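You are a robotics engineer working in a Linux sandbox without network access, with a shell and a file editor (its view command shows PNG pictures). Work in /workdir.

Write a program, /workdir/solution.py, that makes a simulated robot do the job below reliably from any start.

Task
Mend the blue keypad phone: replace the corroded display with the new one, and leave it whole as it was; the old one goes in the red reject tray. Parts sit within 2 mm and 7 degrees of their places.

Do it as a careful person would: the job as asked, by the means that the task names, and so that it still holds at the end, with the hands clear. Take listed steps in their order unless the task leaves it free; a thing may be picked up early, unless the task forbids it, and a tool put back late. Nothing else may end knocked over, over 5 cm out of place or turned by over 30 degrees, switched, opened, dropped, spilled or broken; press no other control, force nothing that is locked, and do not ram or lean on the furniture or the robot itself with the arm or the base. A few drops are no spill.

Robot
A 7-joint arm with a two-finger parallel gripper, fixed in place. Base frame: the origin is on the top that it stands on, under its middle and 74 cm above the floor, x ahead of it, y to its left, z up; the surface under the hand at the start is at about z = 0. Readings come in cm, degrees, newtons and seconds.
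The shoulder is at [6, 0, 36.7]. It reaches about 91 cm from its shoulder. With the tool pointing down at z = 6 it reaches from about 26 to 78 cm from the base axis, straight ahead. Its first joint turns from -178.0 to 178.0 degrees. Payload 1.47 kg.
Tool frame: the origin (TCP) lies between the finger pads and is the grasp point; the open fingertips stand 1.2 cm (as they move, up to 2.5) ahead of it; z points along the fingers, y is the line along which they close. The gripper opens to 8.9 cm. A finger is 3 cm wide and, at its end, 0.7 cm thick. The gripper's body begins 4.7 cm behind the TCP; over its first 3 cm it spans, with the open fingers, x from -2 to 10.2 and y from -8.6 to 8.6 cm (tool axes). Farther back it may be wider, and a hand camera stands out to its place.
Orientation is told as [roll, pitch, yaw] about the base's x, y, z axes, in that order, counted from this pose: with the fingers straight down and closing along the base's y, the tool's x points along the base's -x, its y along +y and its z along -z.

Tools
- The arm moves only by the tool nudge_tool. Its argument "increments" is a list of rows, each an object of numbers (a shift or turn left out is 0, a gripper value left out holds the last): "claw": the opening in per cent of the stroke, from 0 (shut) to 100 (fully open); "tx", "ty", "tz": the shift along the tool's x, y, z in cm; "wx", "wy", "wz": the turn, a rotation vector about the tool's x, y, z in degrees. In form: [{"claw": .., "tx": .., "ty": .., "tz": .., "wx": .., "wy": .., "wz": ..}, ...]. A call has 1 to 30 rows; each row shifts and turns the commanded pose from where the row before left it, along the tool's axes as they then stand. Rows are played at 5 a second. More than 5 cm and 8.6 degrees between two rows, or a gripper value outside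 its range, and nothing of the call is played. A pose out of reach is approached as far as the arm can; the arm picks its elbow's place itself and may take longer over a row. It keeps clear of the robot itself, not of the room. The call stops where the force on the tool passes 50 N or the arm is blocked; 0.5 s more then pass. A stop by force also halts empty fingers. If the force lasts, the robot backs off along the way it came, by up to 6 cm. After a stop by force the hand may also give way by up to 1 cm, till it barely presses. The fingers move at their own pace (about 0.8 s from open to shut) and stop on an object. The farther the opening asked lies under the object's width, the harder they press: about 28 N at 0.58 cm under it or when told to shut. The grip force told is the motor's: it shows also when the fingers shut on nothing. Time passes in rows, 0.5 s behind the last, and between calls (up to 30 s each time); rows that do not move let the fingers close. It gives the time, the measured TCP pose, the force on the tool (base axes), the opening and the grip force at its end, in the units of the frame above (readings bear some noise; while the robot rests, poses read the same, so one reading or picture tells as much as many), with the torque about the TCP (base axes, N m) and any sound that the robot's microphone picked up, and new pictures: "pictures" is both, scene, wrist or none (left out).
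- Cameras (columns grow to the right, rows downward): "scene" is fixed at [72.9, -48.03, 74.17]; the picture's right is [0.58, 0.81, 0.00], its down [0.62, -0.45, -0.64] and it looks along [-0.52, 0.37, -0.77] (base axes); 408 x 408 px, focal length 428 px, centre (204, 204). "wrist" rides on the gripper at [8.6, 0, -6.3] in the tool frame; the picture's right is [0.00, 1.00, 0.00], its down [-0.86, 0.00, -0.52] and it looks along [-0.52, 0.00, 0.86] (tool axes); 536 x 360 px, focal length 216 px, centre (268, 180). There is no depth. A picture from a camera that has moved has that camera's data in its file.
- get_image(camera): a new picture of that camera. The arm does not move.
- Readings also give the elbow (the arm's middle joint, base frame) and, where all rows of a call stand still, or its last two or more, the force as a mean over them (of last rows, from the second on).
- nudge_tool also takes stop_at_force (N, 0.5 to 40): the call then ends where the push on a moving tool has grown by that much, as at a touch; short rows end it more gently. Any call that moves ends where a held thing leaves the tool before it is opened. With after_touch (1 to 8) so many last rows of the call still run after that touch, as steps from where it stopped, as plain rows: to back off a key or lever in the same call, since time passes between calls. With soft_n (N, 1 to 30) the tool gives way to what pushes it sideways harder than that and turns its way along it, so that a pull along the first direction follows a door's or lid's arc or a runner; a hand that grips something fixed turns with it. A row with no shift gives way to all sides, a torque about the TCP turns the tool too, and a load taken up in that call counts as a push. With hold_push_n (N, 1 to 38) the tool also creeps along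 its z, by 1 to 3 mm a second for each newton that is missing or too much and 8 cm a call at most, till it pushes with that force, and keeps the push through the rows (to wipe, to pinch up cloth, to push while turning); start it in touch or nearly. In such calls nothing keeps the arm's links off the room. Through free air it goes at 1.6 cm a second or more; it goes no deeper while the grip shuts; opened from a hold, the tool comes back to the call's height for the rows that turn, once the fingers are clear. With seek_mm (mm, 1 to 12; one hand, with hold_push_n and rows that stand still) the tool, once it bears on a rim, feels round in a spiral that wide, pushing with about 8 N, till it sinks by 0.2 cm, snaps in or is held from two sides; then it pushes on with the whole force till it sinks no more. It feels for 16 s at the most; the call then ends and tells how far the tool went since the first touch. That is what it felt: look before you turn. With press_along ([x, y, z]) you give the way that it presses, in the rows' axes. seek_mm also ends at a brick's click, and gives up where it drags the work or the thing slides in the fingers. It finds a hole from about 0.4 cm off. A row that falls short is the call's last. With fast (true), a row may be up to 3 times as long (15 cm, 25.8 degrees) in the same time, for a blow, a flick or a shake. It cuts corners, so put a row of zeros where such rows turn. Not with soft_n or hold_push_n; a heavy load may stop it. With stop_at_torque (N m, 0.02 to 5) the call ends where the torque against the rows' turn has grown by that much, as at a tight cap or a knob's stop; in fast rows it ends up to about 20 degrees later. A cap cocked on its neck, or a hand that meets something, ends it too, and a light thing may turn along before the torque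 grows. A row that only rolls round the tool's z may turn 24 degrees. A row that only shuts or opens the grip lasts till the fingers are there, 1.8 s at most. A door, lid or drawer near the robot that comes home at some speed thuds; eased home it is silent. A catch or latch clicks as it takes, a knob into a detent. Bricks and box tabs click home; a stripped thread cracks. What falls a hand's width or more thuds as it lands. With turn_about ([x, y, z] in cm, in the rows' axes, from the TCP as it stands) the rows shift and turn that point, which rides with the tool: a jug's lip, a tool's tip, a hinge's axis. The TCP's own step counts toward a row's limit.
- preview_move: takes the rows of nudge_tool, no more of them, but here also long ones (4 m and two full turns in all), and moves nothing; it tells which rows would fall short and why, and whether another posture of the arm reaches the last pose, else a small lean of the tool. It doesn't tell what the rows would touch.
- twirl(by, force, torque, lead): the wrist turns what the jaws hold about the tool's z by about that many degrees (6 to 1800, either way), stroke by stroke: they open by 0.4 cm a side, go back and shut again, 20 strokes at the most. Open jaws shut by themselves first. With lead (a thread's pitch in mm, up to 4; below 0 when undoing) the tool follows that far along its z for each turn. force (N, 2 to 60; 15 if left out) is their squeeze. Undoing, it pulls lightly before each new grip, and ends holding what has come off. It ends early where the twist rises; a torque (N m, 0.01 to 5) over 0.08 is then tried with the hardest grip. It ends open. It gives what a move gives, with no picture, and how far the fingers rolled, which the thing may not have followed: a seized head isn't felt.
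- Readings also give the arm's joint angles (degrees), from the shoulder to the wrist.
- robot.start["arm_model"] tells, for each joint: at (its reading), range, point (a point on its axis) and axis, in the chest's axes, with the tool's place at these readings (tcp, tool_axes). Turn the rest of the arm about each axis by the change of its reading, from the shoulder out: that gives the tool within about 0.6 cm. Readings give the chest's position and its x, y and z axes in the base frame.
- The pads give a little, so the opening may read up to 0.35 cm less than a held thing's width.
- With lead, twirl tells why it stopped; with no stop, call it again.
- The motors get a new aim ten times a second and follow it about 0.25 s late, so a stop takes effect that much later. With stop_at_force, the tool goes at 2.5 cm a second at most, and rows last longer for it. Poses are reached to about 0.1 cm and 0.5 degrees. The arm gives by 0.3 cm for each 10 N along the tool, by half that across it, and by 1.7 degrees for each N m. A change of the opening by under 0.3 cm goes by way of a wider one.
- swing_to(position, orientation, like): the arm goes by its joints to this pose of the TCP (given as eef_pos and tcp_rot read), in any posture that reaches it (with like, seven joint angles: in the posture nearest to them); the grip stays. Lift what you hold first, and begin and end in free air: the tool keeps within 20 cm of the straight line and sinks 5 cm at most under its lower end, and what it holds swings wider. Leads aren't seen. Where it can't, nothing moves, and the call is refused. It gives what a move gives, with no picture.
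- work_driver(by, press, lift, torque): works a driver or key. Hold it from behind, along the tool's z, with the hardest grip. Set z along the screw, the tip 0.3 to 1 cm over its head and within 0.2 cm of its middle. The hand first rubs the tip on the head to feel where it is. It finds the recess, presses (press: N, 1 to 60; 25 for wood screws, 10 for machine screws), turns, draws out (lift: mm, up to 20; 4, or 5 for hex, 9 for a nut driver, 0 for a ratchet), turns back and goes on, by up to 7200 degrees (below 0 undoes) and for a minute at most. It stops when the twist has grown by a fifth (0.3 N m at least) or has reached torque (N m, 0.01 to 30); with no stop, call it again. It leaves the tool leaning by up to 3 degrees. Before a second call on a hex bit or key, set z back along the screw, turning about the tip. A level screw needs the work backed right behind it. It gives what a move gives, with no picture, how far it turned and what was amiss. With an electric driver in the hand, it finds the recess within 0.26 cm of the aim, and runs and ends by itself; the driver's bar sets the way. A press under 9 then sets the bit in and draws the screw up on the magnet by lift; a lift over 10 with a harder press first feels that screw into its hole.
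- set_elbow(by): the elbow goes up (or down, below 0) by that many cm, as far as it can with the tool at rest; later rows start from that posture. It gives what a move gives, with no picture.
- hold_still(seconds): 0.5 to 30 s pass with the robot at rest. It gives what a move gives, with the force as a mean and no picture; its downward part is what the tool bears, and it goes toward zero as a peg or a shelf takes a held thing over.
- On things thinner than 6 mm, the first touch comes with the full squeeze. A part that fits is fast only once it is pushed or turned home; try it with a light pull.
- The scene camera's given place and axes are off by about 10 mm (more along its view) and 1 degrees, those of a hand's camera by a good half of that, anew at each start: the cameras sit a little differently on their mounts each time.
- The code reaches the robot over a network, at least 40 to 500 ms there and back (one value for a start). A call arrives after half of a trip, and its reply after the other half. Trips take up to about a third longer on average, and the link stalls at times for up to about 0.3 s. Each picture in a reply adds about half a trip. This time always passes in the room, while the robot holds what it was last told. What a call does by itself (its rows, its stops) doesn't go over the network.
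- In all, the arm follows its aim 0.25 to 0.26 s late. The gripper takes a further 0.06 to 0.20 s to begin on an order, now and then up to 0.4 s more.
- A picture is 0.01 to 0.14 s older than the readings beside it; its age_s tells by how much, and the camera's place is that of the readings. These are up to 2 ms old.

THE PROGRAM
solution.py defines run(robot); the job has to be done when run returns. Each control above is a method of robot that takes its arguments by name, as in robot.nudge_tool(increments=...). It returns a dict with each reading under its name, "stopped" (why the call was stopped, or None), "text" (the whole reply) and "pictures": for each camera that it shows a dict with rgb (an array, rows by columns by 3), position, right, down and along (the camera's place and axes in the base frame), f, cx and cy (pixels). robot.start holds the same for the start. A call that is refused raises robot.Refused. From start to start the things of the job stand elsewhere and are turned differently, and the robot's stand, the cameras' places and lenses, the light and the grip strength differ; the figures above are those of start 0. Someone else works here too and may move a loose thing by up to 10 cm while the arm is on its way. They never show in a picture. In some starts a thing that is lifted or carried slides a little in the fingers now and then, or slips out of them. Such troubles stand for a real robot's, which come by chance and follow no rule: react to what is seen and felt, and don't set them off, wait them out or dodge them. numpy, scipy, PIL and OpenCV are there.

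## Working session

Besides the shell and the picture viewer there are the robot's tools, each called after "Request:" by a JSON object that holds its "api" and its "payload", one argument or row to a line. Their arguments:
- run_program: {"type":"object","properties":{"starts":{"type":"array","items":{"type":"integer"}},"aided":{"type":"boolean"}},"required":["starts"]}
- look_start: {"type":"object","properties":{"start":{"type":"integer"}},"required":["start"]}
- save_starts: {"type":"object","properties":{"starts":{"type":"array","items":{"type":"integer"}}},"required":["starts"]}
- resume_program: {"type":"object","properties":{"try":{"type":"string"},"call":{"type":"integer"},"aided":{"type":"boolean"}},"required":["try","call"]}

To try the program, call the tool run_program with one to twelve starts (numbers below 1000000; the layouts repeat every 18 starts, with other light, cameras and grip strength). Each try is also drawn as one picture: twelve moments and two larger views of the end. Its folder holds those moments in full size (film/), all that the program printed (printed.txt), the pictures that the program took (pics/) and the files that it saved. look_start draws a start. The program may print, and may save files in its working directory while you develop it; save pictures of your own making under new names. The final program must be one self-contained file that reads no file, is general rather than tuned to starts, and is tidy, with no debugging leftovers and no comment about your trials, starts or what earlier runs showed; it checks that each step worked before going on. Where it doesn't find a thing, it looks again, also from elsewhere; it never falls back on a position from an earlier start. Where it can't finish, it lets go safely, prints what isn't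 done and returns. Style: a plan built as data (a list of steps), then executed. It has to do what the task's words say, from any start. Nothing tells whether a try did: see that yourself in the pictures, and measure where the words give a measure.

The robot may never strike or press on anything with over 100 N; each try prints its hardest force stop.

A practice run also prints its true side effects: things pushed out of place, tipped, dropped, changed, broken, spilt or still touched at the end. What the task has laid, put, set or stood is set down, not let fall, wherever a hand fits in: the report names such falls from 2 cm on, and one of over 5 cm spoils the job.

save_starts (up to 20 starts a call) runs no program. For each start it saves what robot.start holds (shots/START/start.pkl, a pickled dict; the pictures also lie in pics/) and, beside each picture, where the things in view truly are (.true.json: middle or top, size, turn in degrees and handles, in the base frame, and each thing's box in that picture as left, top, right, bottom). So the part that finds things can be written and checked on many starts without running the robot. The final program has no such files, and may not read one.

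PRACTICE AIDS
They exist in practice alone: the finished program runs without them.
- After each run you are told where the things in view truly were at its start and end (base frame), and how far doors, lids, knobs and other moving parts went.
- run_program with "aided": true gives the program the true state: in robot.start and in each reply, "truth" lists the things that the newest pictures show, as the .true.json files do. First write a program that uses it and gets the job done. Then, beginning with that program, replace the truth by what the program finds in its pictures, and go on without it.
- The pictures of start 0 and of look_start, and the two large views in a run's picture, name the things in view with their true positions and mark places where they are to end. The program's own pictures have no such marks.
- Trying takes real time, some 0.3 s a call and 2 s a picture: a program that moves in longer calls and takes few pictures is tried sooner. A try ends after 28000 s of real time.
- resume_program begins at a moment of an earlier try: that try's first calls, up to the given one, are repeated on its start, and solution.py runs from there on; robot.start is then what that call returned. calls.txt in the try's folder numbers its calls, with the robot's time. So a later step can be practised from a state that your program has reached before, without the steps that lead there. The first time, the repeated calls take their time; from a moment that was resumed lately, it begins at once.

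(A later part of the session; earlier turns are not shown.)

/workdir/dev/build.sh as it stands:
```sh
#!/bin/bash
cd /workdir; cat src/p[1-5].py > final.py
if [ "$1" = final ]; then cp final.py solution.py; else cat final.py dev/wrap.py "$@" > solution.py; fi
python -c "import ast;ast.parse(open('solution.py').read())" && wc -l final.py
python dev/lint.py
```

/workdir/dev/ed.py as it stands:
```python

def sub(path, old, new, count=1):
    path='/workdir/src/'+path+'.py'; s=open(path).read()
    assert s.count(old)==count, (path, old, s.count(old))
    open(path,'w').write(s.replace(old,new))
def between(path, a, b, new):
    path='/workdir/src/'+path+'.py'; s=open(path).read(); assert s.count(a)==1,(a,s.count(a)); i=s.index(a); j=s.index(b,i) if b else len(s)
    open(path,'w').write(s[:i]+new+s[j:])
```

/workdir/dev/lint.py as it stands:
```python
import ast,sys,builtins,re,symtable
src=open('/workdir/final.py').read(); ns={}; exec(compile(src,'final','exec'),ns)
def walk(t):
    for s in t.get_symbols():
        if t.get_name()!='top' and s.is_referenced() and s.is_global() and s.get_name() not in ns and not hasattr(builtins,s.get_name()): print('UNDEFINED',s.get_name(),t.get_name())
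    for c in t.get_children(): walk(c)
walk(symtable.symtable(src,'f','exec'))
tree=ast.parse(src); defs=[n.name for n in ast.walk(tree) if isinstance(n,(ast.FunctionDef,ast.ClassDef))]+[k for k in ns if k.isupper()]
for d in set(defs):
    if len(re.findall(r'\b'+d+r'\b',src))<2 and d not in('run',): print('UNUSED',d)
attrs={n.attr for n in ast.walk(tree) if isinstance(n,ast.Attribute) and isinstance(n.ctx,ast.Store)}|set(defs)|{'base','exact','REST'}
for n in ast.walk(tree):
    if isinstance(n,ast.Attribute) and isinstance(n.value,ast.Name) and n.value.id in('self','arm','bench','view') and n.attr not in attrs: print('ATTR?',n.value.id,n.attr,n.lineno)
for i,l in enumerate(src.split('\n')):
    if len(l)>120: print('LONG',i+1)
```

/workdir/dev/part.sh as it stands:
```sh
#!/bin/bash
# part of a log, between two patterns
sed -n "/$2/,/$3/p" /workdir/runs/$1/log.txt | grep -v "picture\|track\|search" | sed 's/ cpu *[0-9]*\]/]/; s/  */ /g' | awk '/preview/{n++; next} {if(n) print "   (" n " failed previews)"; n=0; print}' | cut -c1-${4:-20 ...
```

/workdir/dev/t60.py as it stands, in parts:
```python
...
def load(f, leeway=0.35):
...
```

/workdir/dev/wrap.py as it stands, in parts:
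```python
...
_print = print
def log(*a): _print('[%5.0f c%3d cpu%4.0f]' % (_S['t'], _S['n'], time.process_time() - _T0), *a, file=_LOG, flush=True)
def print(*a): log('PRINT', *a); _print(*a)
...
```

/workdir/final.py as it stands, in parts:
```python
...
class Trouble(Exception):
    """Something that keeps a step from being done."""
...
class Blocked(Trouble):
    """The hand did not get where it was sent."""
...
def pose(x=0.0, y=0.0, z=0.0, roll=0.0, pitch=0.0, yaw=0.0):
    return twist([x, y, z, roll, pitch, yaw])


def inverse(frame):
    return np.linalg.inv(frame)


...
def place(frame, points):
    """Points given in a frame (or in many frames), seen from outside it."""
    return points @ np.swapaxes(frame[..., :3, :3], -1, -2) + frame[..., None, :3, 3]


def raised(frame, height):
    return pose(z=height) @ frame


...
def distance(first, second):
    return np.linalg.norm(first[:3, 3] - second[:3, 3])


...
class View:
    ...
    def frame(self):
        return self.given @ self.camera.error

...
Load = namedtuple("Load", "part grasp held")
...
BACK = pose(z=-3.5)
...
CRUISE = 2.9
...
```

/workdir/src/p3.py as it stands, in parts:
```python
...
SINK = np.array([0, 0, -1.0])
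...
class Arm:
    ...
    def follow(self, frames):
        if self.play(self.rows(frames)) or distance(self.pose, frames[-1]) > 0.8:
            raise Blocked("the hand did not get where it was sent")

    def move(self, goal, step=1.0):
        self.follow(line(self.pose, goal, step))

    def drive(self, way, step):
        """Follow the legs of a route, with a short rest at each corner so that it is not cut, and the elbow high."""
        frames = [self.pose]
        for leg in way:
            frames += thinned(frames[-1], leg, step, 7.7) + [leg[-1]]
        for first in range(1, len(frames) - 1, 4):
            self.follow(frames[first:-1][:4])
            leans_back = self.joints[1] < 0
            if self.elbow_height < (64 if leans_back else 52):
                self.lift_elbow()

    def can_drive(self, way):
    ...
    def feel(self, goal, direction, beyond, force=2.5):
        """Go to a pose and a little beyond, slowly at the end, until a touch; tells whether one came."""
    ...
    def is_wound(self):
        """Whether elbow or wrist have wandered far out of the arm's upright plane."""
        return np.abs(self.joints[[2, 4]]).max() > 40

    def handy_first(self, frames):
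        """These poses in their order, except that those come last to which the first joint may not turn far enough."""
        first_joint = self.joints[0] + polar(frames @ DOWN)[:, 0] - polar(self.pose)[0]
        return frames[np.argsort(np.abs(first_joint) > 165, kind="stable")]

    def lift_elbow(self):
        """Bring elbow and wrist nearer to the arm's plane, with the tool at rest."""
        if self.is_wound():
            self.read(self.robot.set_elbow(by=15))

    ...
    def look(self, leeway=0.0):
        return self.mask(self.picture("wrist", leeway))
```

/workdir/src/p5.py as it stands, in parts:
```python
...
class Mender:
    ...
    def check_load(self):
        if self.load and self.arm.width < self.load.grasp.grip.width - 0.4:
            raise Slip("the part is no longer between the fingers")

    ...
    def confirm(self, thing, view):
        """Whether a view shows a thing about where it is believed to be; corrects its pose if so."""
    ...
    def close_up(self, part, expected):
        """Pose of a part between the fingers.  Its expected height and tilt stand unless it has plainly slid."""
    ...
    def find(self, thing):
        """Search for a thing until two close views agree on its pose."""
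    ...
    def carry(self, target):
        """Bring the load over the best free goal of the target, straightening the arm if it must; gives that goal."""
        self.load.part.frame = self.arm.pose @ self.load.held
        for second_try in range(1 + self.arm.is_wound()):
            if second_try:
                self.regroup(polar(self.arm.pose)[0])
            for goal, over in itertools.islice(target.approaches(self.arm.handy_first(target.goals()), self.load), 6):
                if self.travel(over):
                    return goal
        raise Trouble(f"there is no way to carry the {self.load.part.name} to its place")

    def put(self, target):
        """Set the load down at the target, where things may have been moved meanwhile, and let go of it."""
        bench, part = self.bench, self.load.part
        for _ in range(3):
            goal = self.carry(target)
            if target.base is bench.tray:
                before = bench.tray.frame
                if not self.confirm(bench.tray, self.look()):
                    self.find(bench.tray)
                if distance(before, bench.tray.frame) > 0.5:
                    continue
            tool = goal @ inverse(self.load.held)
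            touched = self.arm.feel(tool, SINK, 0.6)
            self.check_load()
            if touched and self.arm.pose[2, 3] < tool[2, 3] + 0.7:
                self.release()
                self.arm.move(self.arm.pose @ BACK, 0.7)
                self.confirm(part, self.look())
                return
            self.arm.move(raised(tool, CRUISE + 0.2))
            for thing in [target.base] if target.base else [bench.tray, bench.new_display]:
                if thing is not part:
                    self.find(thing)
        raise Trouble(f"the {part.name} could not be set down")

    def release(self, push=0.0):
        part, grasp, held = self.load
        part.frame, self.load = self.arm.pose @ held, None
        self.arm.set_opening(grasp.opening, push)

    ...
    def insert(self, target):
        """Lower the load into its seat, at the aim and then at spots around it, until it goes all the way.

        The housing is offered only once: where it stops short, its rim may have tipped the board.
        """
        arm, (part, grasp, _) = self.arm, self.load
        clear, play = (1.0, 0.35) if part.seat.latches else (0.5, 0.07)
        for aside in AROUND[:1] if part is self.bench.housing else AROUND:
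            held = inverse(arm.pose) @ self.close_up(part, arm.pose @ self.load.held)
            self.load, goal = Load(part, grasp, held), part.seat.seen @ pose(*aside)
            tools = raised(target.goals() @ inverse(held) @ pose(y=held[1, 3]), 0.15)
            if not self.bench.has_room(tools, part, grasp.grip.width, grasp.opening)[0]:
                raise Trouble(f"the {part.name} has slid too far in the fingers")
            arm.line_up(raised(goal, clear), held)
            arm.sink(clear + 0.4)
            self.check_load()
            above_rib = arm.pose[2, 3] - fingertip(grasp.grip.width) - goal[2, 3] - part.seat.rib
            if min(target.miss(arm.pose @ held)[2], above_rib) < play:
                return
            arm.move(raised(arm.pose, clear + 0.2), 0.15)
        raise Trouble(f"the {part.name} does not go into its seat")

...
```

```bash
cd /workdir/dev; cat > /tmp/e.py <<'E'
from ed import *
sub('p3', '''        for first in range(1, len(frames) - 1, 4):
            self.follow(frames[first:-1][:4])
            leans_back = self.joints[1] < 0
            if self.elbow_height < (64 if leans_back else 52):
                self.lift_elbow()
''', '''        frames = frames[1:-1]
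        while frames:
            count, elbow_before = 2 if self.is_wound() else 4, self.elbow_height
            self.follow(frames[:count])
            frames, leans_back = frames[count:], self.joints[1] < 0
            if self.elbow_height < (64 if leans_back else 52):
                self.lift_elbow()
            if self.is_strained() and self.elbow_height < elbow_before - 1:
                raise Blocked("the elbow sinks too low on the way")
''')
sub('p3', '''    def handy_first(self, frames):
''', '''    def is_strained(self):
        return self.is_wound() and self.joints[1] < 0 and self.elbow_height < 52

    def handy_first(self, frames):
''')
sub('p5', '''            if second_try:
''', '''            if second_try or self.arm.is_strained():
''')
between('p5', '    def put(self, target):', '    def release(self, push=0.0):', '''    def measure_load(self):
        """Look how the load sits between the fingers now; gives its pose in the tool's frame."""
        part, grasp, held = self.load
        self.load = Load(part, grasp, inverse(self.arm.pose) @ self.close_up(part, self.arm.pose @ held))
        return self.load.held

    def is_down(self, goal, held):
        """Whether the load's lowest point is about as low as it is at a goal."""
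        now, wanted = place(np.array([self.arm.pose @ held, goal]), self.load.part.shape.edges)[..., 2].min(axis=1)
        return now < wanted + 0.7

    def put(self, target):
        """Set the load down at the target and let go of it.

        An early touch means that it has slid in the fingers, or else that something has been moved into the way.
        """
        bench, part, in_doubt = self.bench, self.load.part, []
        for _ in range(3):
            while in_doubt:
                self.find(in_doubt.pop())
            goal = self.carry(target)
            if target.base is bench.tray:
                before = bench.tray.frame
                if not self.confirm(bench.tray, self.look()):
                    self.find(bench.tray)
                if distance(before, bench.tray.frame) > 0.5:
                    continue
            tool = goal @ inverse(self.load.held)
            touched = self.arm.feel(tool, SINK, 0.6)
            self.check_load()
            if touched and (self.is_down(goal, self.load.held) or self.is_down(goal, self.measure_load())):
                self.release()
                self.arm.move(self.arm.pose @ BACK, 0.7)
                self.confirm(part, self.look())
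                return
            self.arm.move(raised(tool, CRUISE + 0.2))
            movable = [target.base] if target.base else [bench.new_display, bench.tray]
            in_doubt = [thing for thing in movable if thing is not part and not thing.seated]
        raise Trouble(f"the {part.name} could not be set down")

''')
sub('p5', '''            held = inverse(arm.pose) @ self.close_up(part, arm.pose @ self.load.held)
            self.load, goal = Load(part, grasp, held), part.seat.seen @ pose(*aside)
''', '''            held, goal = self.measure_load(), part.seat.seen @ pose(*aside)
''')
E
PYTHONPATH=. python /tmp/e.py; cd ..; dev/build.sh; grep -h "feel True F 2.5 miss.*yaw" runs/0[5-8]*/log.txt | sed 's/.*miss \[\([^]]*\)\].*/\1/' | awk '{printf "%.1f\n", $3}' | sort -n | uniq -c
```

```text
1898 final.py
      5 -0.2
     65 -0.1
     72 -0.0
    292 0.0
    359 0.1
     23 0.2
     11 0.3
     42 0.4
     50 0.5
      5 0.6
      6 0.7
      4 0.8
      1 1.1
      1 1.3
      1 1.6
      1 1.7
      1 1.9
      1 2.0
      1 2.2
      1 3.7
```

Request:
{"api": "run_program", "payload": {
  "starts": [9,63,90009,172,168,10,7,46],
  "aided": true
}}

```text
start 9: the program ran to its end; ended at 441 s after 389 calls; force stops 0; side effects: none; picture: runs/083_start9/film.png
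truly, at the start (base frame, cm): new display middle [24.3, -4.7, 1.6], turned -125.0 degrees; phone fascia middle [24.7, 17.7, 2.2], turned -135.0 degrees; grey inner housing middle [24.7, 17.7, 2.7], turned -135.0 degrees; blue battery cover middle [24.7, 17.7, 3.7], turned -135.0 degrees; tray top [34.0, 34.5, 0.4], turned -135.0 degrees; red reject tray middle [34.0, 34.5, 1.0], turned -135.0 degrees
truly, at the end (base frame, cm): grey inner housing middle [24.7, 17.7, 2.7], turned -135.0 degrees; blue battery cover middle [24.7, 17.7, 3.7], turned -135.0 degrees; corroded display middle [33.9, 34.5, 0.7], turned -134.0 degrees; tray top [34.0, 34.5, 0.4], turned -135.0 degrees; red reject tray middle [34.0, 34.5, 1.0], turned -135.0 degrees; leaflet middle [48.8, 11.6, 13.3], turned -134.0 degrees; small parts board middle [24.3, -4.7, 0.7], turned -125.0 degrees
Done: find the phone.
Done: measure the phone and the room around it.
Done: find the new display.
Done: find the reject tray.
Done: take off the battery cover.
Done: take out the inner housing.
Done: lift out the circuit board.
Done: put the corroded display in the reject tray.
Done: seat the new display.
Done: put the circuit board back on its pins.
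Done: see that the speaker lies in its ring.
Done: snap the inner housing back.
Done: see that the battery lies in its bay.
Done: snap the battery cover back.
Done: move the hand clear.

start 63: the program ran to its end; ended at 743 s after 518 calls; force stops 0; side effects: none; picture: runs/083_start63/film.png
truly, at the start (base frame, cm): new display middle [24.3, -4.7, 1.6], turned -125.0 degrees; phone fascia middle [24.7, 17.7, 2.2], turned -135.0 degrees; grey inner housing middle [24.7, 17.7, 2.7], turned -135.0 degrees; blue battery cover middle [24.7, 17.7, 3.7], turned -135.0 degrees; tray top [34.0, 34.5, 0.4], turned -135.0 degrees; leaflet middle [48.8, 11.6, 13.3], turned -134.0 degrees; small parts board middle [24.3, -4.7, 0.7], turned -125.0 degrees
truly, at the end (base frame, cm): phone fascia middle [24.7, 17.7, 2.2], turned -135.0 degrees; grey inner housing middle [24.7, 17.7, 2.7], turned -135.0 degrees; blue battery cover middle [24.7, 17.7, 3.7], turned -135.0 degrees; corroded display middle [34.0, 34.6, 0.7], turned -134.0 degrees; tray top [34.0, 34.5, 0.4], turned -135.0 degrees; red reject tray middle [34.0, 34.5, 1.0], turned -135.0 degrees; leaflet middle [48.8, 11.6, 13.3], turned -134.0 degrees; small parts board middle [24.3, -4.7, 0.7], turned -125.0 degrees
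Done: find the phone.
Done: measure the phone and the room around it.
Done: find the new display.
Done: find the reject tray.
Done: take off the battery cover.
Done: take out the inner housing.
Done: lift out the circuit board.
Done: put the corroded display in the reject tray.
Done: seat the new display.
Done: put the circuit board back on its pins.
Done: see that the speaker lies in its ring.
Done: snap the inner housing back.
Done: see that the battery lies in its bay.
Trying again: the part slipped out of the fingers.
Trying again: there is no way to take hold of the battery cover.
Trying again: there is no way to take hold of the battery cover.
Trying again: there is no way to take hold of the battery cover.
Trying again: there is no way to take hold of the battery cover.
Done: snap the battery cover back.
Done: move the hand clear.

start 90009: the program ran to its end; ended at 469 s after 412 calls; force stops 0; side effects: none; picture: runs/083_start90009/film.png
truly, at the start (base frame, cm): new display middle [24.3, -4.7, 1.6], turned -125.0 degrees; phone fascia middle [24.7, 17.7, 2.2], turned -135.0 degrees; grey inner housing middle [24.7, 17.7, 2.7], turned -135.0 degrees; blue battery cover middle [24.7, 17.7, 3.7], turned -135.0 degrees; tray top [34.0, 34.5, 0.4], turned -135.0 degrees; leaflet middle [48.8, 11.6, 13.3], turned -134.0 degrees; red reject tray middle [34.0, 34.5, 1.0], turned -135.0 degrees; small parts board middle [24.3, -4.7, 0.7], turned -125.0 degrees
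truly, at the end (base frame, cm): phone fascia middle [24.7, 17.7, 2.2], turned -135.0 degrees; grey inner housing middle [24.7, 17.7, 2.7], turned -135.0 degrees; blue battery cover middle [24.7, 17.7, 3.7], turned -135.0 degrees; corroded display middle [34.2, 34.5, 0.7], turned -135.0 degrees; tray top [34.0, 34.5, 0.4], turned -135.0 degrees; red reject tray middle [34.0, 34.5, 1.0], turned -135.0 degrees; leaflet middle [48.8, 11.6, 13.3], turned -134.0 degrees; small parts board middle [24.3, -4.7, 0.7], turned -125.0 degrees
Done: find the phone.
Done: measure the phone and the room around it.
Done: find the new display.
Done: find the reject tray.
Done: take off the battery cover.
Done: take out the inner housing.
Done: lift out the circuit board.
Done: put the corroded display in the reject tray.
Done: seat the new display.
Done: put the circuit board back on its pins.
Done: see that the speaker lies in its ring.
Done: snap the inner housing back.
Done: see that the battery lies in its bay.
Done: snap the battery cover back.
Done: move the hand clear.

start 172: the program ran to its end; ended at 361 s after 332 calls; force stops 0; side effects: none; picture: runs/083_start172/film.png
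truly, at the start (base frame, cm): new display middle [18.1, 2.0, 1.6], turned -104.0 degrees; phone fascia middle [24.7, 17.7, 2.2], turned -135.0 degrees; grey inner housing middle [24.7, 17.7, 2.7], turned -135.0 degrees; blue battery cover middle [24.7, 17.7, 3.7], turned -135.0 degrees; tray top [37.7, 37.7, 0.4], turned -112.0 degrees; red reject tray middle [37.7, 37.7, 1.0], turned -112.0 degrees
truly, at the end (base frame, cm): grey inner housing middle [24.7, 17.7, 2.7], turned -135.0 degrees; blue battery cover middle [24.7, 17.7, 3.7], turned -135.0 degrees; corroded display middle [37.8, 37.7, 0.7], turned -142.0 degrees; tray top [37.7, 37.7, 0.4], turned -112.0 degrees; leaflet middle [40.7, 1.7, 13.3], turned -135.0 degrees; small parts board middle [18.1, 2.0, 0.7], turned -104.0 degrees; red reject tray middle [37.7, 37.7, 1.0], turned -112.0 degrees
Done: find the phone.
Done: measure the phone and the room around it.
Done: find the new display.
Done: find the reject tray.
Done: take off the battery cover.
Done: take out the inner housing.
Done: lift out the circuit board.
Done: put the corroded display in the reject tray.
Done: seat the new display.
Done: put the circuit board back on its pins.
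Done: see that the speaker lies in its ring.
Done: snap the inner housing back.
Done: see that the battery lies in its bay.
Done: snap the battery cover back.
Done: move the hand clear.

start 168: the program ran to its end; ended at 484 s after 326 calls; force stops 0; side effects: none; picture: runs/083_start168/film.png
truly, at the start (base frame, cm): new display middle [20.7, -2.5, 1.6], turned -123.0 degrees; phone fascia middle [24.7, 10.6, 2.2], turned -135.0 degrees; grey inner housing middle [24.7, 10.6, 2.7], turned -135.0 degrees; blue battery cover middle [24.7, 10.6, 3.7], turned -135.0 degrees; tray top [37.9, 19.9, 0.4], turned -143.0 degrees; leaflet middle [40.6, -5.2, 13.3], turned -135.0 degrees; small parts board middle [20.7, -2.5, 0.7], turned -123.0 degrees; red reject tray middle [37.9, 19.9, 1.0], turned -143.0 degrees
truly, at the end (base frame, cm): phone fascia middle [24.7, 10.6, 2.2], turned -135.0 degrees; grey inner housing middle [24.7, 10.6, 2.7], turned -135.0 degrees; blue battery cover middle [24.7, 10.6, 3.7], turned -135.0 degrees; corroded display middle [37.9, 20.0, 0.7], turned -143.0 degrees; tray top [38.0, 19.9, 0.4], turned -143.0 degrees; red reject tray middle [38.0, 19.9, 1.0], turned -143.0 degrees; leaflet middle [40.6, -5.2, 13.3], turned -135.0 degrees; small parts board middle [20.7, -2.5, 0.7], turned -123.0 degrees
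Done: find the phone.
Done: measure the phone and the room around it.
Done: find the new display.
Done: find the reject tray.
Done: take off the battery cover.
Done: take out the inner housing.
Done: lift out the circuit board.
Done: put the corroded display in the reject tray.
Done: seat the new display.
Done: put the circuit board back on its pins.
Done: see that the speaker lies in its ring.
Done: snap the inner housing back.
Done: see that the battery lies in its bay.
Done: snap the battery cover back.
Done: move the hand clear.

start 10: the program ran to its end; ended at 452 s after 326 calls; force stops 0; side effects: none; picture: runs/083_start10/film.png
truly, at the start (base frame, cm): new display middle [18.1, 2.0, 1.6], turned -104.0 degrees; grey inner housing middle [24.7, 17.7, 2.7], turned -135.0 degrees; blue battery cover middle [24.7, 17.7, 3.7], turned -135.0 degrees; tray top [37.7, 37.7, 0.4], turned -112.0 degrees; leaflet middle [40.6, 1.9, 13.3], turned -135.0 degrees; small parts board middle [18.1, 2.0, 0.7], turned -104.0 degrees; red reject tray middle [37.7, 37.7, 1.0], turned -112.0 degrees
truly, at the end (base frame, cm): grey inner housing middle [24.7, 17.7, 2.7], turned -135.0 degrees; blue battery cover middle [24.7, 17.7, 3.7], turned -135.0 degrees; corroded display middle [37.7, 37.7, 0.7], turned -141.0 degrees; tray top [37.7, 37.7, 0.4], turned -112.0 degrees; leaflet middle [40.6, 1.9, 13.3], turned -135.0 degrees; small parts board middle [18.1, 2.0, 0.7], turned -104.0 degrees; red reject tray middle [37.7, 37.7, 1.0], turned -112.0 degrees
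Done: find the phone.
Done: measure the phone and the room around it.
Done: find the new display.
Done: find the reject tray.
Done: take off the battery cover.
Done: take out the inner housing.
Done: lift out the circuit board.
Done: put the corroded display in the reject tray.
Done: seat the new display.
Done: put the circuit board back on its pins.
Done: see that the speaker lies in its ring.
Done: snap the inner housing back.
Done: see that the battery lies in its bay.
Done: snap the battery cover back.
Done: move the hand clear.

start 7: the program ran to its end; ended at 491 s after 457 calls; force stops 0; side effects: none; picture: runs/083_start7/film.png
truly, at the start (base frame, cm): new display middle [-2.7, -19.6, 1.6], turned 163.0 degrees; phone fascia middle [10.6, -24.7, 2.2], turned 135.0 degrees; grey inner housing middle [10.6, -24.7, 2.7], turned 135.0 degrees; blue battery cover middle [10.6, -24.7, 3.7], turned 135.0 degrees; tray top [27.5, -44.9, 0.4], turned 123.0 degrees; leaflet middle [0.2, -44.7, 13.3], turned 135.0 degrees; red reject tray middle [27.5, -44.9, 1.0], turned 123.0 degrees; small parts board middle [-2.7, -19.6, 0.7], turned 163.0 degrees
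truly, at the end (base frame, cm): phone fascia middle [10.6, -24.7, 2.2], turned 135.0 degrees; grey inner housing middle [10.6, -24.7, 2.7], turned 135.0 degrees; blue battery cover middle [10.6, -24.7, 3.7], turned 135.0 degrees; corroded display middle [27.4, -44.9, 0.7], turned 122.0 degrees; tray top [27.6, -44.9, 0.4], turned 123.0 degrees; leaflet middle [0.2, -44.7, 13.3], turned 135.0 degrees; small parts board middle [-2.7, -19.6, 0.7], turned 163.0 degrees; red reject tray middle [27.6, -44.9, 1.0], turned 123.0 degrees
Done: find the phone.
Done: measure the phone and the room around it.
Done: find the new display.
Done: find the reject tray.
Done: take off the battery cover.
Done: take out the inner housing.
Done: lift out the circuit board.
Done: put the corroded display in the reject tray.
Trying again: the fingers did not get down beside the new display.
Done: seat the new display.
Done: put the circuit board back on its pins.
Done: see that the speaker lies in its ring.
Done: snap the inner housing back.
Done: see that the battery lies in its bay.
Done: snap the battery cover back.
Done: move the hand clear.

start 46: the program ran to its end; ended at 339 s after 313 calls; force stops 0; side effects: none; picture: runs/083_start46/film.png
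truly, at the start (base frame, cm): new display middle [18.1, 2.0, 1.6], turned -104.0 degrees; phone fascia middle [24.7, 17.7, 2.2], turned -135.0 degrees; grey inner housing middle [24.7, 17.7, 2.7], turned -135.0 degrees; blue battery cover middle [24.7, 17.7, 3.7], turned -135.0 degrees; tray top [37.7, 37.6, 0.4], turned -112.0 degrees; leaflet middle [40.6, 1.9, 13.3], turned -135.0 degrees; small parts board middle [18.1, 2.0, 0.7], turned -104.0 degrees
truly, at the end (base frame, cm): phone fascia middle [24.7, 17.7, 2.2], turned -135.0 degrees; grey inner housing middle [24.7, 17.7, 2.7], turned -135.0 degrees; blue battery cover middle [24.7, 17.7, 3.7], turned -135.0 degrees; corroded display middle [37.6, 37.7, 0.7], turned -141.0 degrees; tray top [37.7, 37.6, 0.4], turned -112.0 degrees; leaflet middle [40.6, 1.9, 13.3], turned -135.0 degrees; small parts board middle [18.1, 2.0, 0.7], turned -104.0 degrees; red reject tray middle [37.7, 37.6, 1.0], turned -112.0 degrees
Done: find the phone.
Done: measure the phone and the room around it.
Done: find the new display.
Done: find the reject tray.
Done: take off the battery cover.
Done: take out the inner housing.
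Done: lift out the circuit board.
Done: put the corroded display in the reject tray.
Done: seat the new display.
Done: put the circuit board back on its pins.
Done: see that the speaker lies in its ring.
Done: snap the inner housing back.
Done: see that the battery lies in its bay.
Done: snap the battery cover back.
Done: move the hand clear.
```

```bash
cd /workdir; cp -r src dev/src_v13; cat > /tmp/t76.py <<'E'
import sys, glob, pickle, numpy as np
for run in sorted(glob.glob('runs/08[0-3]_*')+glob.glob('runs/07[1-3]_*')+glob.glob('runs/06[0-2]_*')):
    last=None; out=[]
    for f in sorted(glob.glob(run+'/*.pkl'), key=lambda s:int(s.split('/')[-1][:-4])):
        d = pickle.load(open(f,'rb'))
        for t in d['truth'] or []:
            if t['name']=='leaflet':
                c = np.array([*t['centre'], t['yaw']/5])
                if last is not None and np.abs(c-last[0]).max()>0.11: out.append((last[1], f.split('/')[-1], (c-last[0]).round(2)))
                last=c, f.split('/')[-1]
    if out: print(run, out)
E
python /tmp/t76.py; dev/part.sh 083_start172 "Done: put the corroded" "Done: seat" 170 | head -40; dev/part.sh 083_start63 "Done: see that the battery" "Done: snap the battery" 230 | grep -v "joints\|look_at\|feel\|reach_in\|opening"
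```

```text
runs/083_start172 [('137.pkl', '157.pkl', array([ 0.1, -0.2,  0. ,  0. ]))]
[ 153 c128] PRINT Done: put the corroded display in the reject tray.
   (4 failed previews)
[ 155 c129] choose new display InPhone ((4.4, -0.45, 0, 0, True, -35, 8, False, 6.333333333333334, 0), 5.666666666666667, 'psi 163', 'OnTable')
[ 164 c136] joints [ -10. 12. 11. 162. 2. 41. -176.]
[ 164 c137] noted new display (15.84 6.53 1.27 yaw 31.5 tilt 0.0) TRUE (15.73 6.47 1.30 yaw 31.3 tilt 0)
[ 168 c139] feel False F 2.5 miss [-0.2 0.14 0.05] None
[ 172 c143] reach_in False [-0.2 0.05 0.03 -0.05 -0.2 -0.07]
[ 174 c144] opening 3.8000000000000003 4.67
[ 185 c150] ELBOW [ -86. 57. 70. 157. -65. 53. -116.] 51.18 -> [ -34. 12. 39. 163. 13. 27. -171.] [16.21, -3.03, 64.42] [-0. -0.01 -0.04]
[ 188 c153] joints [ -13. 36. 36. 133. 21. 33. -133.]
[ 188 c153] carried to (-13.50 3.00 0.00 yaw -0.0 tilt 0.0) at (-13.67 2.87 3.69 yaw -0.3 tilt 0.0)
[ 191 c154] feel True F 2.5 miss [ 0.02 -0.04 0.59] (-13.48 2.96 0.59 yaw -0.3 tilt 0.0)
[ 193 c157] noted new display (-13.46 3.10 0.00 yaw -2.0 tilt 0.0) TRUE (-13.52 3.07 0.00 yaw -1.7 tilt 0)
[ 196 c158] choose new display InPhone ((3.8, 0.15, 0, 0, False, 0, 0, False, 0.0, 0), 4.8, 'psi 3', 'InPhone')
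[ 204 c165] joints [ 27. 22. 10. 144. -14. 15. 7.]
[ 204 c166] noted new display (-13.42 3.09 0.00 yaw -2.5 tilt 0.0) TRUE (-13.52 3.07 0.00 yaw -1.7 tilt 0)
[ 208 c168] feel False F 2.5 miss [-0.09 0.03 0.11] None
[ 212 c172] reach_in False [ 0.12 -0.02 0.05 0.1 0.3 0.14]
[ 213 c173] opening 3.1999999999999997 3.79
[ 219 c177] joints [ 30. 11. 8. 164. -17. 5. 11.]
[ 219 c177] carried to (-3.00 0.00 2.00 yaw -0.0 tilt 0.0) at (-3.06 0.13 3.83 yaw -0.3 tilt 0.0)
[ 219 c178] close_up [-0.02 -0. -0. -0. 0.01 -0.08] vs seen [-0.08 0.09 1.83 -0. 0.01 -0.38] in tool [ -0.1 0. -2.53 -0.02 -0. 179.92] w 3.79
[ 227 c184] lined [ 0.01 -0.01 -0.07 -0. -0.09 0.12]
[ 229 c185] sink True F 2.5 z 4.61
[ 229 c185] miss [0.12 0.08 0.08] [ 0.01 -0.11 0.08 -0. 0.01 0.12]
[ 230 c187] close_up [ 0. -0.03 0. -0. -0.03 0.34] vs seen [ 0. -0.03 0. -0. -0.03 0.34] in tool [ -0.09 -0.08 -2.61 0.12 -0. -179.87] w 4.8
[ 230 c187] miss [0.05 0. 0. ] [ 0. -0.03 0. -0. -0.03 0.34]
[ 232 c189] noted new display (-2.99 -0.01 2.00 yaw 0.3 tilt 0.0) TRUE (-3.04 0.01 2.00 yaw 0.3 tilt 0)
[ 232 c189] PRINT Done: seat the new display.
[ 465 c292] PRINT Done: see that the battery lies in its bay.
[ 465 c292] choose battery cover InPhone ((5.6, 0.4, 0, 0, False, 0, 0, False, 1.0, 0), 6.6, 'psi 9', 'InPhone')
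[ 471 c296] noted battery cover (-18.25 6.02 0.00 yaw 0.0 tilt 0.0) TRUE (-18.11 6.05 0.00 yaw -0.2 tilt 0)
[ 479 c300] EVENT stopped in row 2: the held thing left the tool; the commanded pose is now the measured one []
[ 480 c301] PRINT Trying again: the part slipped out of the fingers.
[ 491 c309] noted battery cover (-18.27 6.41 0.00 yaw -0.2 tilt 0.0) TRUE (-18.25 6.47 0.00 yaw -0.2 tilt 0)
[ 491 c309] choose battery cover InPhone None
[ 499 c313] swing [ 36. 0. 0. 160. 0. 20. -0.] [ 35. -25. 0. 142. 0. 63. -0.] 
[ 499 c313] choose battery cover InPhone None
[ 499 c313] shove (-18.27 6.41 0.00 yaw -0.2 tilt 0.0) [('(-18.27 6.41 0.00 yaw 179.8 tilt 0.0)', np.float64(3.5000000000000004)), ('(-18.27 6.41 0.00 yaw -0.2 tilt 0.0)', np.float64(3.5)), ('(-18.27 6.41 0.00 yaw -90.2 tilt 0.0)'
[ 518 c321] shove ended at (-14.31 6.40 7.62 yaw -90.2 tilt 0.2)
[ 519 c322] PRINT Trying again: there is no way to take hold of the battery cover.
[ 535 c333] noted battery cover (-21.19 6.43 0.00 yaw 0.1 tilt 0.0) TRUE (-21.15 6.41 0.00 yaw -0.2 tilt 0)
[ 535 c333] choose battery cover InPhone None
[ 542 c336] swing [ 36. 0. 0. 160. 0. 20. 0.] [ 36. -25. -0. 142. 0. 63. 0.] 
[ 542 c336] choose battery cover InPhone None
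[ 542 c336] shove (-21.19 6.43 0.00 yaw 0.1 tilt 0.0) [('(-21.19 6.43 0.00 yaw -179.9 tilt 0.0)', np.float64(3.4999999999999996)), ('(-21.19 6.43 0.00 yaw 0.1 tilt 0.0)', np.float64(3.4999999999999996)), ('(-21.19 6.43 0.00 yaw 0.
[ 560 c344] shove ended at (-17.21 6.49 7.46 yaw -90.0 tilt 0.4)
[ 561 c345] PRINT Trying again: there is no way to take hold of the battery cover.
[ 577 c356] noted battery cover (-24.07 6.45 0.00 yaw 0.3 tilt 0.0) TRUE (-24.05 6.49 0.00 yaw -0.2 tilt 0)
[ 577 c356] choose battery cover InPhone None
[ 584 c359] swing [ 37. 0. 0. 160. 0. 20. 0.] [ 37. -25. 0. 142. -0. 63. 0.] 
[ 584 c359] choose battery cover InPhone None
[ 584 c359] shove (-24.07 6.45 0.00 yaw 0.3 tilt 0.0) [('(-24.07 6.45 0.00 yaw -89.7 tilt 0.0)', np.float64(3.5)), ('(-24.07 6.45 0.00 yaw -179.7 tilt 0.0)', np.float64(3.5000000000000004)), ('(-24.07 6.45 0.00 yaw 0.3 tilt 0.0)',
[ 604 c368] shove ended at (-20.09 6.41 7.60 yaw -89.5 tilt 0.3)
[ 605 c369] PRINT Trying again: there is no way to take hold of the battery cover.
[ 620 c380] noted battery cover (-26.92 6.43 0.00 yaw 0.6 tilt 0.0) TRUE (-26.88 6.49 0.00 yaw 0.8 tilt 0)
[ 620 c380] choose battery cover InPhone None
[ 627 c383] swing [ 38. 0. 0. 160. 0. 20. 0.] [ 37. -25. 0. 142. -0. 63. 0.] 
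[ 627 c383] choose battery cover InPhone None
[ 627 c383] shove (-26.92 6.43 0.00 yaw 0.6 tilt 0.0) [('(-26.92 6.43 0.00 yaw -89.4 tilt 0.0)', np.float64(3.499999999999999)), ('(-26.92 6.43 0.00 yaw -179.4 tilt 0.0)', np.float64(6.000000000000001)), ('(-26.92 6.43 0.00 yaw -1
[ 649 c392] shove ended at (-25.41 6.49 7.58 yaw -89.4 tilt 0.1)
[ 650 c393] PRINT Trying again: there is no way to take hold of the battery cover.
[ 671 c408] noted battery cover (-32.31 6.42 0.00 yaw 0.8 tilt 0.0) TRUE (-32.25 6.51 0.00 yaw 0.8 tilt 0)
[ 675 c409] choose battery cover InPhone ((5.6, 0.1, -4, 0, False, 0, 0, False, 4.0, 0), 6.6, 'psi 7', 'OnTable')
[ 680 c413] noted battery cover (-32.35 6.45 0.00 yaw 0.8 tilt 0.0) TRUE (-32.25 6.51 0.00 yaw 0.8 tilt 0)
[ 694 c420] carried to (-18.00 6.00 0.00 yaw -0.0 tilt 0.0) at (-18.08 5.92 3.10 yaw -0.1 tilt 0.1)
[ 702 c424] noted battery cover (-18.02 6.02 0.00 yaw 0.2 tilt 0.0) TRUE (-17.97 6.05 0.00 yaw -0.2 tilt 0)
[ 702 c424] choose battery cover InPhone ((5.6, 0.4, 0, 0, False, 0, 0, False, 1.0, 0), 6.6, 'psi 9', 'InPhone')
[ 705 c427] noted battery cover (-18.12 6.03 0.00 yaw 0.3 tilt 0.0) TRUE (-17.97 6.05 0.00 yaw -0.2 tilt 0)
[ 725 c438] carried to (0.00 0.00 3.30 yaw -0.0 tilt 0.0) at (0.01 -0.12 4.68 yaw -0.2 tilt 0.1)
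[ 725 c439] close_up [ 0.03 -0. -0.01 -0. 0.05 0.22] vs seen [ 0.07 -0.1 1.38 -0.1 0.01 -0.02] in tool [ -0.07 0. -2.59 0.08 0. -179.78] w 5.57
[ 731 c443] lined [-0.01 0. -0.09 -0.1 0.01 -0.12]
[ 734 c444] EVENT stopped in row 11: the force on the tool changed by as much as was asked; the commanded pose now lies on the row's line, as far along as the tool got ['heard: snap']
[ 734 c444] sink True F 2.5 z 5.88
[ 734 c444] miss [ 0.09 0.01 -0. ] [-0.08 0.04 -0. -0. 0.11 -0.02]
[ 736 c446] close_up [ 0.01 0.01 -0. -0. 0.03 -0.04] vs seen [ 0.01 0.01 -0. -0. 0.03 -0.04] in tool [ -0.09 -0.04 -2.52 -0.04 0. -179.71] w 6.59
[ 736 c446] miss [ 0.02 0. -0. ] [ 0.01 0.01 -0. -0. 0.03 -0.04]
[ 739 c448] noted battery cover (0.01 -0.01 3.30 yaw 0.1 tilt 0.0) TRUE (0.04 -0.02 3.30 yaw -0.2 tilt 0)
[ 739 c448] PRINT Done: snap the battery cover back.
```

```bash
cd /workdir; cat > dev/quiet.py <<'E'

def print(*a):
    log('PRINT', *a)
    if not a[0].startswith('Done'): _print(*a)
E
dev/build.sh dev/quiet.py
```

```text
1898 final.py
```

Request:
{"api": "run_program", "payload": {
  "starts": [300,301,302,303,304,305,306,307,308,309,310,311],
  "aided": true
}}

```text
start 300: the program ran to its end; ended at 328 s after 305 calls; force stops 0; side effects: none; picture: runs/084_start300/film.png
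truly, at the start (base frame, cm): new display middle [1.6, -18.1, 1.6], turned 111.0 degrees; grey inner housing middle [17.7, -24.7, 2.7], turned 135.0 degrees; blue battery cover middle [17.7, -24.7, 3.7], turned 135.0 degrees; tray top [34.8, -41.6, 0.4], turned 99.0 degrees; red reject tray middle [34.8, -41.6, 1.0], turned 99.0 degrees
truly, at the end (base frame, cm): grey inner housing middle [17.7, -24.7, 2.7], turned 135.0 degrees; blue battery cover middle [17.7, -24.7, 3.7], turned 135.0 degrees; corroded display middle [34.9, -41.8, 0.7], turned 129.0 degrees; tray top [34.8, -41.7, 0.4], turned 99.0 degrees; leaflet middle [1.0, -39.5, 13.3], turned 135.0 degrees; small parts board middle [1.6, -18.1, 0.7], turned 111.0 degrees; red reject tray middle [34.8, -41.7, 1.0], turned 99.0 degrees

start 301: the program ran to its end; ended at 549 s after 376 calls; force stops 0; side effects: none; picture: runs/084_start301/film.png
truly, at the start (base frame, cm): new display middle [4.8, -19.1, 1.6], turned 122.0 degrees; phone fascia middle [17.7, -24.7, 2.2], turned 135.0 degrees; grey inner housing middle [17.7, -24.7, 2.7], turned 135.0 degrees; blue battery cover middle [17.7, -24.7, 3.7], turned 135.0 degrees; tray top [32.3, -38.6, 0.4], turned 136.0 degrees; leaflet middle [5.8, -43.6, 13.3], turned 134.0 degrees; small parts board middle [4.8, -19.1, 0.7], turned 122.0 degrees; red reject tray middle [32.3, -38.6, 1.0], turned 136.0 degrees
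truly, at the end (base frame, cm): phone fascia middle [17.7, -24.7, 2.2], turned 135.0 degrees; grey inner housing middle [17.7, -24.7, 2.7], turned 135.0 degrees; blue battery cover middle [17.7, -24.7, 3.7], turned 135.0 degrees; corroded display middle [32.3, -38.8, 0.7], turned 136.0 degrees; tray top [32.3, -38.6, 0.4], turned 136.0 degrees; small parts board middle [4.8, -19.1, 0.7], turned 122.0 degrees; leaflet middle [5.8, -43.6, 13.3], turned 134.0 degrees; red reject tray middle [32.3, -38.6, 1.0], turned 136.0 degrees

start 302: the program ran to its end; ended at 300 s after 274 calls; force stops 0; side effects: none; picture: runs/084_start302/film.png
truly, at the start (base frame, cm): new display middle [3.0, -18.1, 1.6], turned 104.0 degrees; phone fascia middle [14.1, -28.3, 2.2], turned 135.0 degrees; grey inner housing middle [14.1, -28.3, 2.7], turned 135.0 degrees; blue battery cover middle [14.1, -28.3, 3.7], turned 135.0 degrees; tray top [35.2, -40.3, 0.4], turned 144.0 degrees; leaflet middle [-4.0, -41.7, 13.3], turned 136.0 degrees; small parts board middle [3.0, -18.1, 0.7], turned 104.0 degrees
truly, at the end (base frame, cm): phone fascia middle [14.1, -28.3, 2.2], turned 135.0 degrees; grey inner housing middle [14.1, -28.3, 2.7], turned 135.0 degrees; blue battery cover middle [14.1, -28.3, 3.7], turned 135.0 degrees; corroded display middle [35.4, -40.2, 0.7], turned 144.0 degrees; tray top [35.2, -40.3, 0.4], turned 144.0 degrees; small parts board middle [3.0, -18.1, 0.7], turned 104.0 degrees; leaflet middle [-4.0, -41.7, 13.3], turned 136.0 degrees; red reject tray middle [35.2, -40.3, 1.0], turned 144.0 degrees

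start 303: the program ran to its end; ended at 408 s after 372 calls; force stops 0; side effects: none; picture: runs/084_start303/film.png
truly, at the start (base frame, cm): grey inner housing middle [17.7, -24.7, 2.7], turned 135.0 degrees; blue battery cover middle [17.7, -24.7, 3.7], turned 135.0 degrees; tray top [36.6, -41.1, 0.4], turned 151.0 degrees; red reject tray middle [36.6, -41.1, 1.0], turned 151.0 degrees
truly, at the end (base frame, cm): grey inner housing middle [17.7, -24.7, 2.7], turned 135.0 degrees; blue battery cover middle [17.7, -24.7, 3.7], turned 135.0 degrees; corroded display middle [36.7, -41.0, 0.7], turned 120.0 degrees; tray top [36.6, -41.1, 0.4], turned 150.0 degrees; leaflet middle [1.9, -40.4, 13.3], turned 135.0 degrees; small parts board middle [1.2, -18.1, 0.7], turned 132.0 degrees; red reject tray middle [36.6, -41.1, 1.0], turned 150.0 degrees
Trying again: the part slipped out of the fingers.

start 304: the program ran to its end; ended at 441 s after 324 calls; force stops 0; side effects: none; picture: runs/084_start304/film.png
truly, at the start (base frame, cm): new display middle [56.5, 7.8, 1.6], turned -32.0 degrees; phone fascia middle [35.0, 10.0, 2.2], turned 0.0 degrees; grey inner housing middle [35.0, 10.0, 2.7], turned 0.0 degrees; blue battery cover middle [35.0, 10.0, 3.7], turned 0.0 degrees; tray top [16.5, 14.2, 0.4], turned 15.0 degrees; leaflet middle [35.0, 32.4, 13.3], turned 0.0 degrees; red reject tray middle [16.5, 14.2, 1.0], turned 15.0 degrees
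truly, at the end (base frame, cm): phone fascia middle [35.0, 10.0, 2.2], turned 0.0 degrees; grey inner housing middle [35.0, 10.0, 2.7], turned 0.0 degrees; blue battery cover middle [35.0, 10.0, 3.7], turned 0.0 degrees; corroded display middle [16.2, 14.2, 0.7], turned 15.0 degrees; tray top [16.5, 14.2, 0.4], turned 15.0 degrees; leaflet middle [35.0, 32.4, 13.3], turned 0.0 degrees; red reject tray middle [16.5, 14.2, 1.0], turned 15.0 degrees; small parts board middle [56.5, 7.8, 0.7], turned -32.0 degrees

start 305: the program ran to its end; ended at 354 s after 313 calls; force stops 0; side effects: none; picture: runs/084_start305/film.png
truly, at the start (base frame, cm): new display middle [16.7, -5.6, 1.6], turned -141.0 degrees; phone fascia middle [30.0, -5.0, 2.2], turned 180.0 degrees; grey inner housing middle [30.0, -5.0, 2.7], turned 180.0 degrees; blue battery cover middle [30.0, -5.0, 3.7], turned 180.0 degrees; tray top [52.8, 1.4, 0.4], turned -145.0 degrees; red reject tray middle [52.8, 1.4, 1.0], turned -145.0 degrees; small parts board middle [16.6, -5.6, 0.7], turned -141.0 degrees
truly, at the end (base frame, cm): grey inner housing middle [30.0, -5.0, 2.7], turned 180.0 degrees; blue battery cover middle [30.0, -5.0, 3.7], turned -180.0 degrees; corroded display middle [52.8, 1.2, 0.7], turned -174.0 degrees; tray top [52.8, 1.4, 0.4], turned -145.0 degrees; leaflet middle [29.9, -27.0, 13.3], turned 179.0 degrees; small parts board middle [16.6, -5.6, 0.7], turned -141.0 degrees; red reject tray middle [52.8, 1.4, 1.0], turned -145.0 degrees

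start 306: the program ran to its end; ended at 361 s after 276 calls; force stops 0; side effects: none; picture: runs/084_start306/film.png
truly, at the start (base frame, cm): new display middle [54.2, -9.5, 1.6], turned 17.0 degrees; phone fascia middle [35.0, -10.0, 2.2], turned 0.0 degrees; grey inner housing middle [35.0, -10.0, 2.7], turned 0.0 degrees; blue battery cover middle [35.0, -10.0, 3.7], turned 0.0 degrees; tray top [16.5, -15.5, 0.4], turned -7.0 degrees; leaflet middle [36.0, 11.2, 13.3], turned 0.0 degrees; small parts board middle [54.2, -9.5, 0.7], turned 17.0 degrees
truly, at the end (base frame, cm): grey inner housing middle [35.0, -10.0, 2.7], turned 0.0 degrees; blue battery cover middle [35.0, -10.0, 3.7], turned 0.0 degrees; corroded display middle [16.4, -15.7, 0.7], turned -7.0 degrees; tray top [16.5, -15.5, 0.4], turned -7.0 degrees; leaflet middle [36.0, 11.2, 13.3], turned 0.0 degrees; small parts board middle [54.2, -9.5, 0.7], turned 17.0 degrees; red reject tray middle [16.5, -15.5, 1.0], turned -7.0 degrees

start 307: the program ran to its end; ended at 348 s after 294 calls; force stops 0; side effects: none; picture: runs/084_start307/film.png
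truly, at the start (base frame, cm): new display middle [6.0, -16.9, 1.6], turned 163.0 degrees; phone fascia middle [17.7, -24.7, 2.2], turned 135.0 degrees; grey inner housing middle [17.7, -24.7, 2.7], turned 135.0 degrees; blue battery cover middle [17.7, -24.7, 3.7], turned 135.0 degrees; tray top [33.6, -44.7, 0.4], turned 114.0 degrees; leaflet middle [1.9, -40.6, 13.3], turned 135.0 degrees; small parts board middle [6.0, -16.9, 0.7], turned 163.0 degrees
truly, at the end (base frame, cm): phone fascia middle [17.7, -24.7, 2.2], turned 135.0 degrees; grey inner housing middle [17.7, -24.7, 2.7], turned 135.0 degrees; blue battery cover middle [17.7, -24.7, 3.7], turned 135.0 degrees; corroded display middle [33.6, -44.6, 0.7], turned 145.0 degrees; tray top [33.6, -44.8, 0.4], turned 114.0 degrees; small parts board middle [6.0, -16.9, 0.7], turned 163.0 degrees; leaflet middle [1.9, -40.6, 13.3], turned 135.0 degrees; red reject tray middle [33.6, -44.8, 1.0], turned 114.0 degrees

start 308: the program ran to its end; ended at 475 s after 391 calls; force stops 0; side effects: none; picture: runs/084_start308/film.png
truly, at the start (base frame, cm): new display middle [-7.5, -15.8, 1.6], turned 146.0 degrees; grey inner housing middle [10.6, -24.7, 2.7], turned 135.0 degrees; blue battery cover middle [10.6, -24.7, 3.7], turned 135.0 degrees; tray top [23.9, -41.2, 0.4], turned 167.0 degrees
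truly, at the end (base frame, cm): phone fascia middle [10.6, -24.7, 2.2], turned 135.0 degrees; grey inner housing middle [10.6, -24.7, 2.7], turned 135.0 degrees; blue battery cover middle [10.6, -24.7, 3.7], turned 135.0 degrees; corroded display middle [23.5, -41.8, 0.7], turned 134.0 degrees; tray top [23.9, -41.2, 0.4], turned 167.0 degrees; leaflet middle [-3.8, -41.8, 13.3], turned 135.0 degrees; red reject tray middle [23.9, -41.2, 1.0], turned 167.0 degrees; small parts board middle [-7.5, -15.7, 0.7], turned 146.0 degrees
Trying again: the part slipped out of the fingers.

start 309: the program ran to its end; ended at 422 s after 316 calls; force stops 0; side effects: none; picture: runs/084_start309/film.png
truly, at the start (base frame, cm): new display middle [-4.5, -16.7, 1.6], turned 120.0 degrees; phone fascia middle [10.6, -24.7, 2.2], turned 135.0 degrees; grey inner housing middle [10.6, -24.7, 2.7], turned 135.0 degrees; blue battery cover middle [10.6, -24.7, 3.7], turned 135.0 degrees; tray top [25.2, -35.2, 0.4], turned 106.0 degrees; leaflet middle [-4.4, -40.3, 13.3], turned 135.0 degrees; red reject tray middle [25.2, -35.2, 1.0], turned 106.0 degrees; small parts board middle [-4.5, -16.7, 0.7], turned 120.0 degrees
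truly, at the end (base frame, cm): phone fascia middle [10.6, -24.7, 2.2], turned 135.0 degrees; grey inner housing middle [10.6, -24.7, 2.7], turned 135.0 degrees; blue battery cover middle [10.6, -24.7, 3.7], turned 135.0 degrees; corroded display middle [25.1, -35.2, 0.7], turned 136.0 degrees; tray top [25.2, -35.2, 0.4], turned 106.0 degrees; leaflet middle [-4.4, -40.3, 13.3], turned 135.0 degrees; red reject tray middle [25.2, -35.2, 1.0], turned 106.0 degrees; small parts board middle [-4.5, -16.7, 0.7], turned 120.0 degrees

start 310: the program ran to its end; ended at 456 s after 406 calls; force stops 0; side effects: none; picture: runs/084_start310/film.png
truly, at the start (base frame, cm): new display middle [7.0, -16.1, 1.6], turned 178.0 degrees; phone fascia middle [25.0, -10.0, 2.2], turned 180.0 degrees; grey inner housing middle [25.0, -10.0, 2.7], turned 180.0 degrees; blue battery cover middle [25.0, -10.0, 3.7], turned 180.0 degrees; tray top [49.4, -13.5, 0.4], turned 162.0 degrees; leaflet middle [25.6, -32.2, 13.3], turned 179.0 degrees; small parts board middle [7.0, -16.1, 0.7], turned 178.0 degrees
truly, at the end (base frame, cm): phone fascia middle [25.0, -10.0, 2.2], turned 180.0 degrees; grey inner housing middle [25.0, -10.0, 2.7], turned 180.0 degrees; blue battery cover middle [25.0, -10.0, 3.7], turned -180.0 degrees; corroded display middle [49.5, -13.5, 0.7], turned -167.0 degrees; tray top [49.4, -13.5, 0.4], turned 162.0 degrees; leaflet middle [25.6, -32.2, 13.3], turned 179.0 degrees; red reject tray middle [49.4, -13.5, 1.0], turned 162.0 degrees; small parts board middle [7.0, -16.1, 0.7], turned 178.0 degrees

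start 311: the program ran to its end; ended at 431 s after 362 calls; force stops 0; side effects: none; picture: runs/084_start311/film.png
truly, at the start (base frame, cm): new display middle [-5.2, -16.7, 1.6], turned 108.0 degrees; phone fascia middle [10.6, -24.7, 2.2], turned 135.0 degrees; grey inner housing middle [10.6, -24.7, 2.7], turned 135.0 degrees; blue battery cover middle [10.6, -24.7, 3.7], turned 135.0 degrees; tray top [26.2, -40.6, 0.4], turned 173.0 degrees; leaflet middle [-3.4, -41.3, 13.3], turned 136.0 degrees; red reject tray middle [26.2, -40.6, 1.0], turned 173.0 degrees; small parts board middle [-5.2, -16.7, 0.7], turned 108.0 degrees
truly, at the end (base frame, cm): phone fascia middle [10.6, -24.7, 2.2], turned 135.0 degrees; grey inner housing middle [10.6, -24.7, 2.7], turned 135.0 degrees; blue battery cover middle [10.6, -24.7, 3.7], turned 135.0 degrees; corroded display middle [26.4, -40.7, 0.7], turned 173.0 degrees; tray top [26.2, -40.6, 0.4], turned 173.0 degrees; leaflet middle [-3.4, -41.3, 13.3], turned 136.0 degrees; red reject tray middle [26.2, -40.6, 1.0], turned 173.0 degrees; small parts board middle [-5.2, -16.7, 0.7], turned 108.0 degrees
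Trying again: the part slipped out of the fingers.
```

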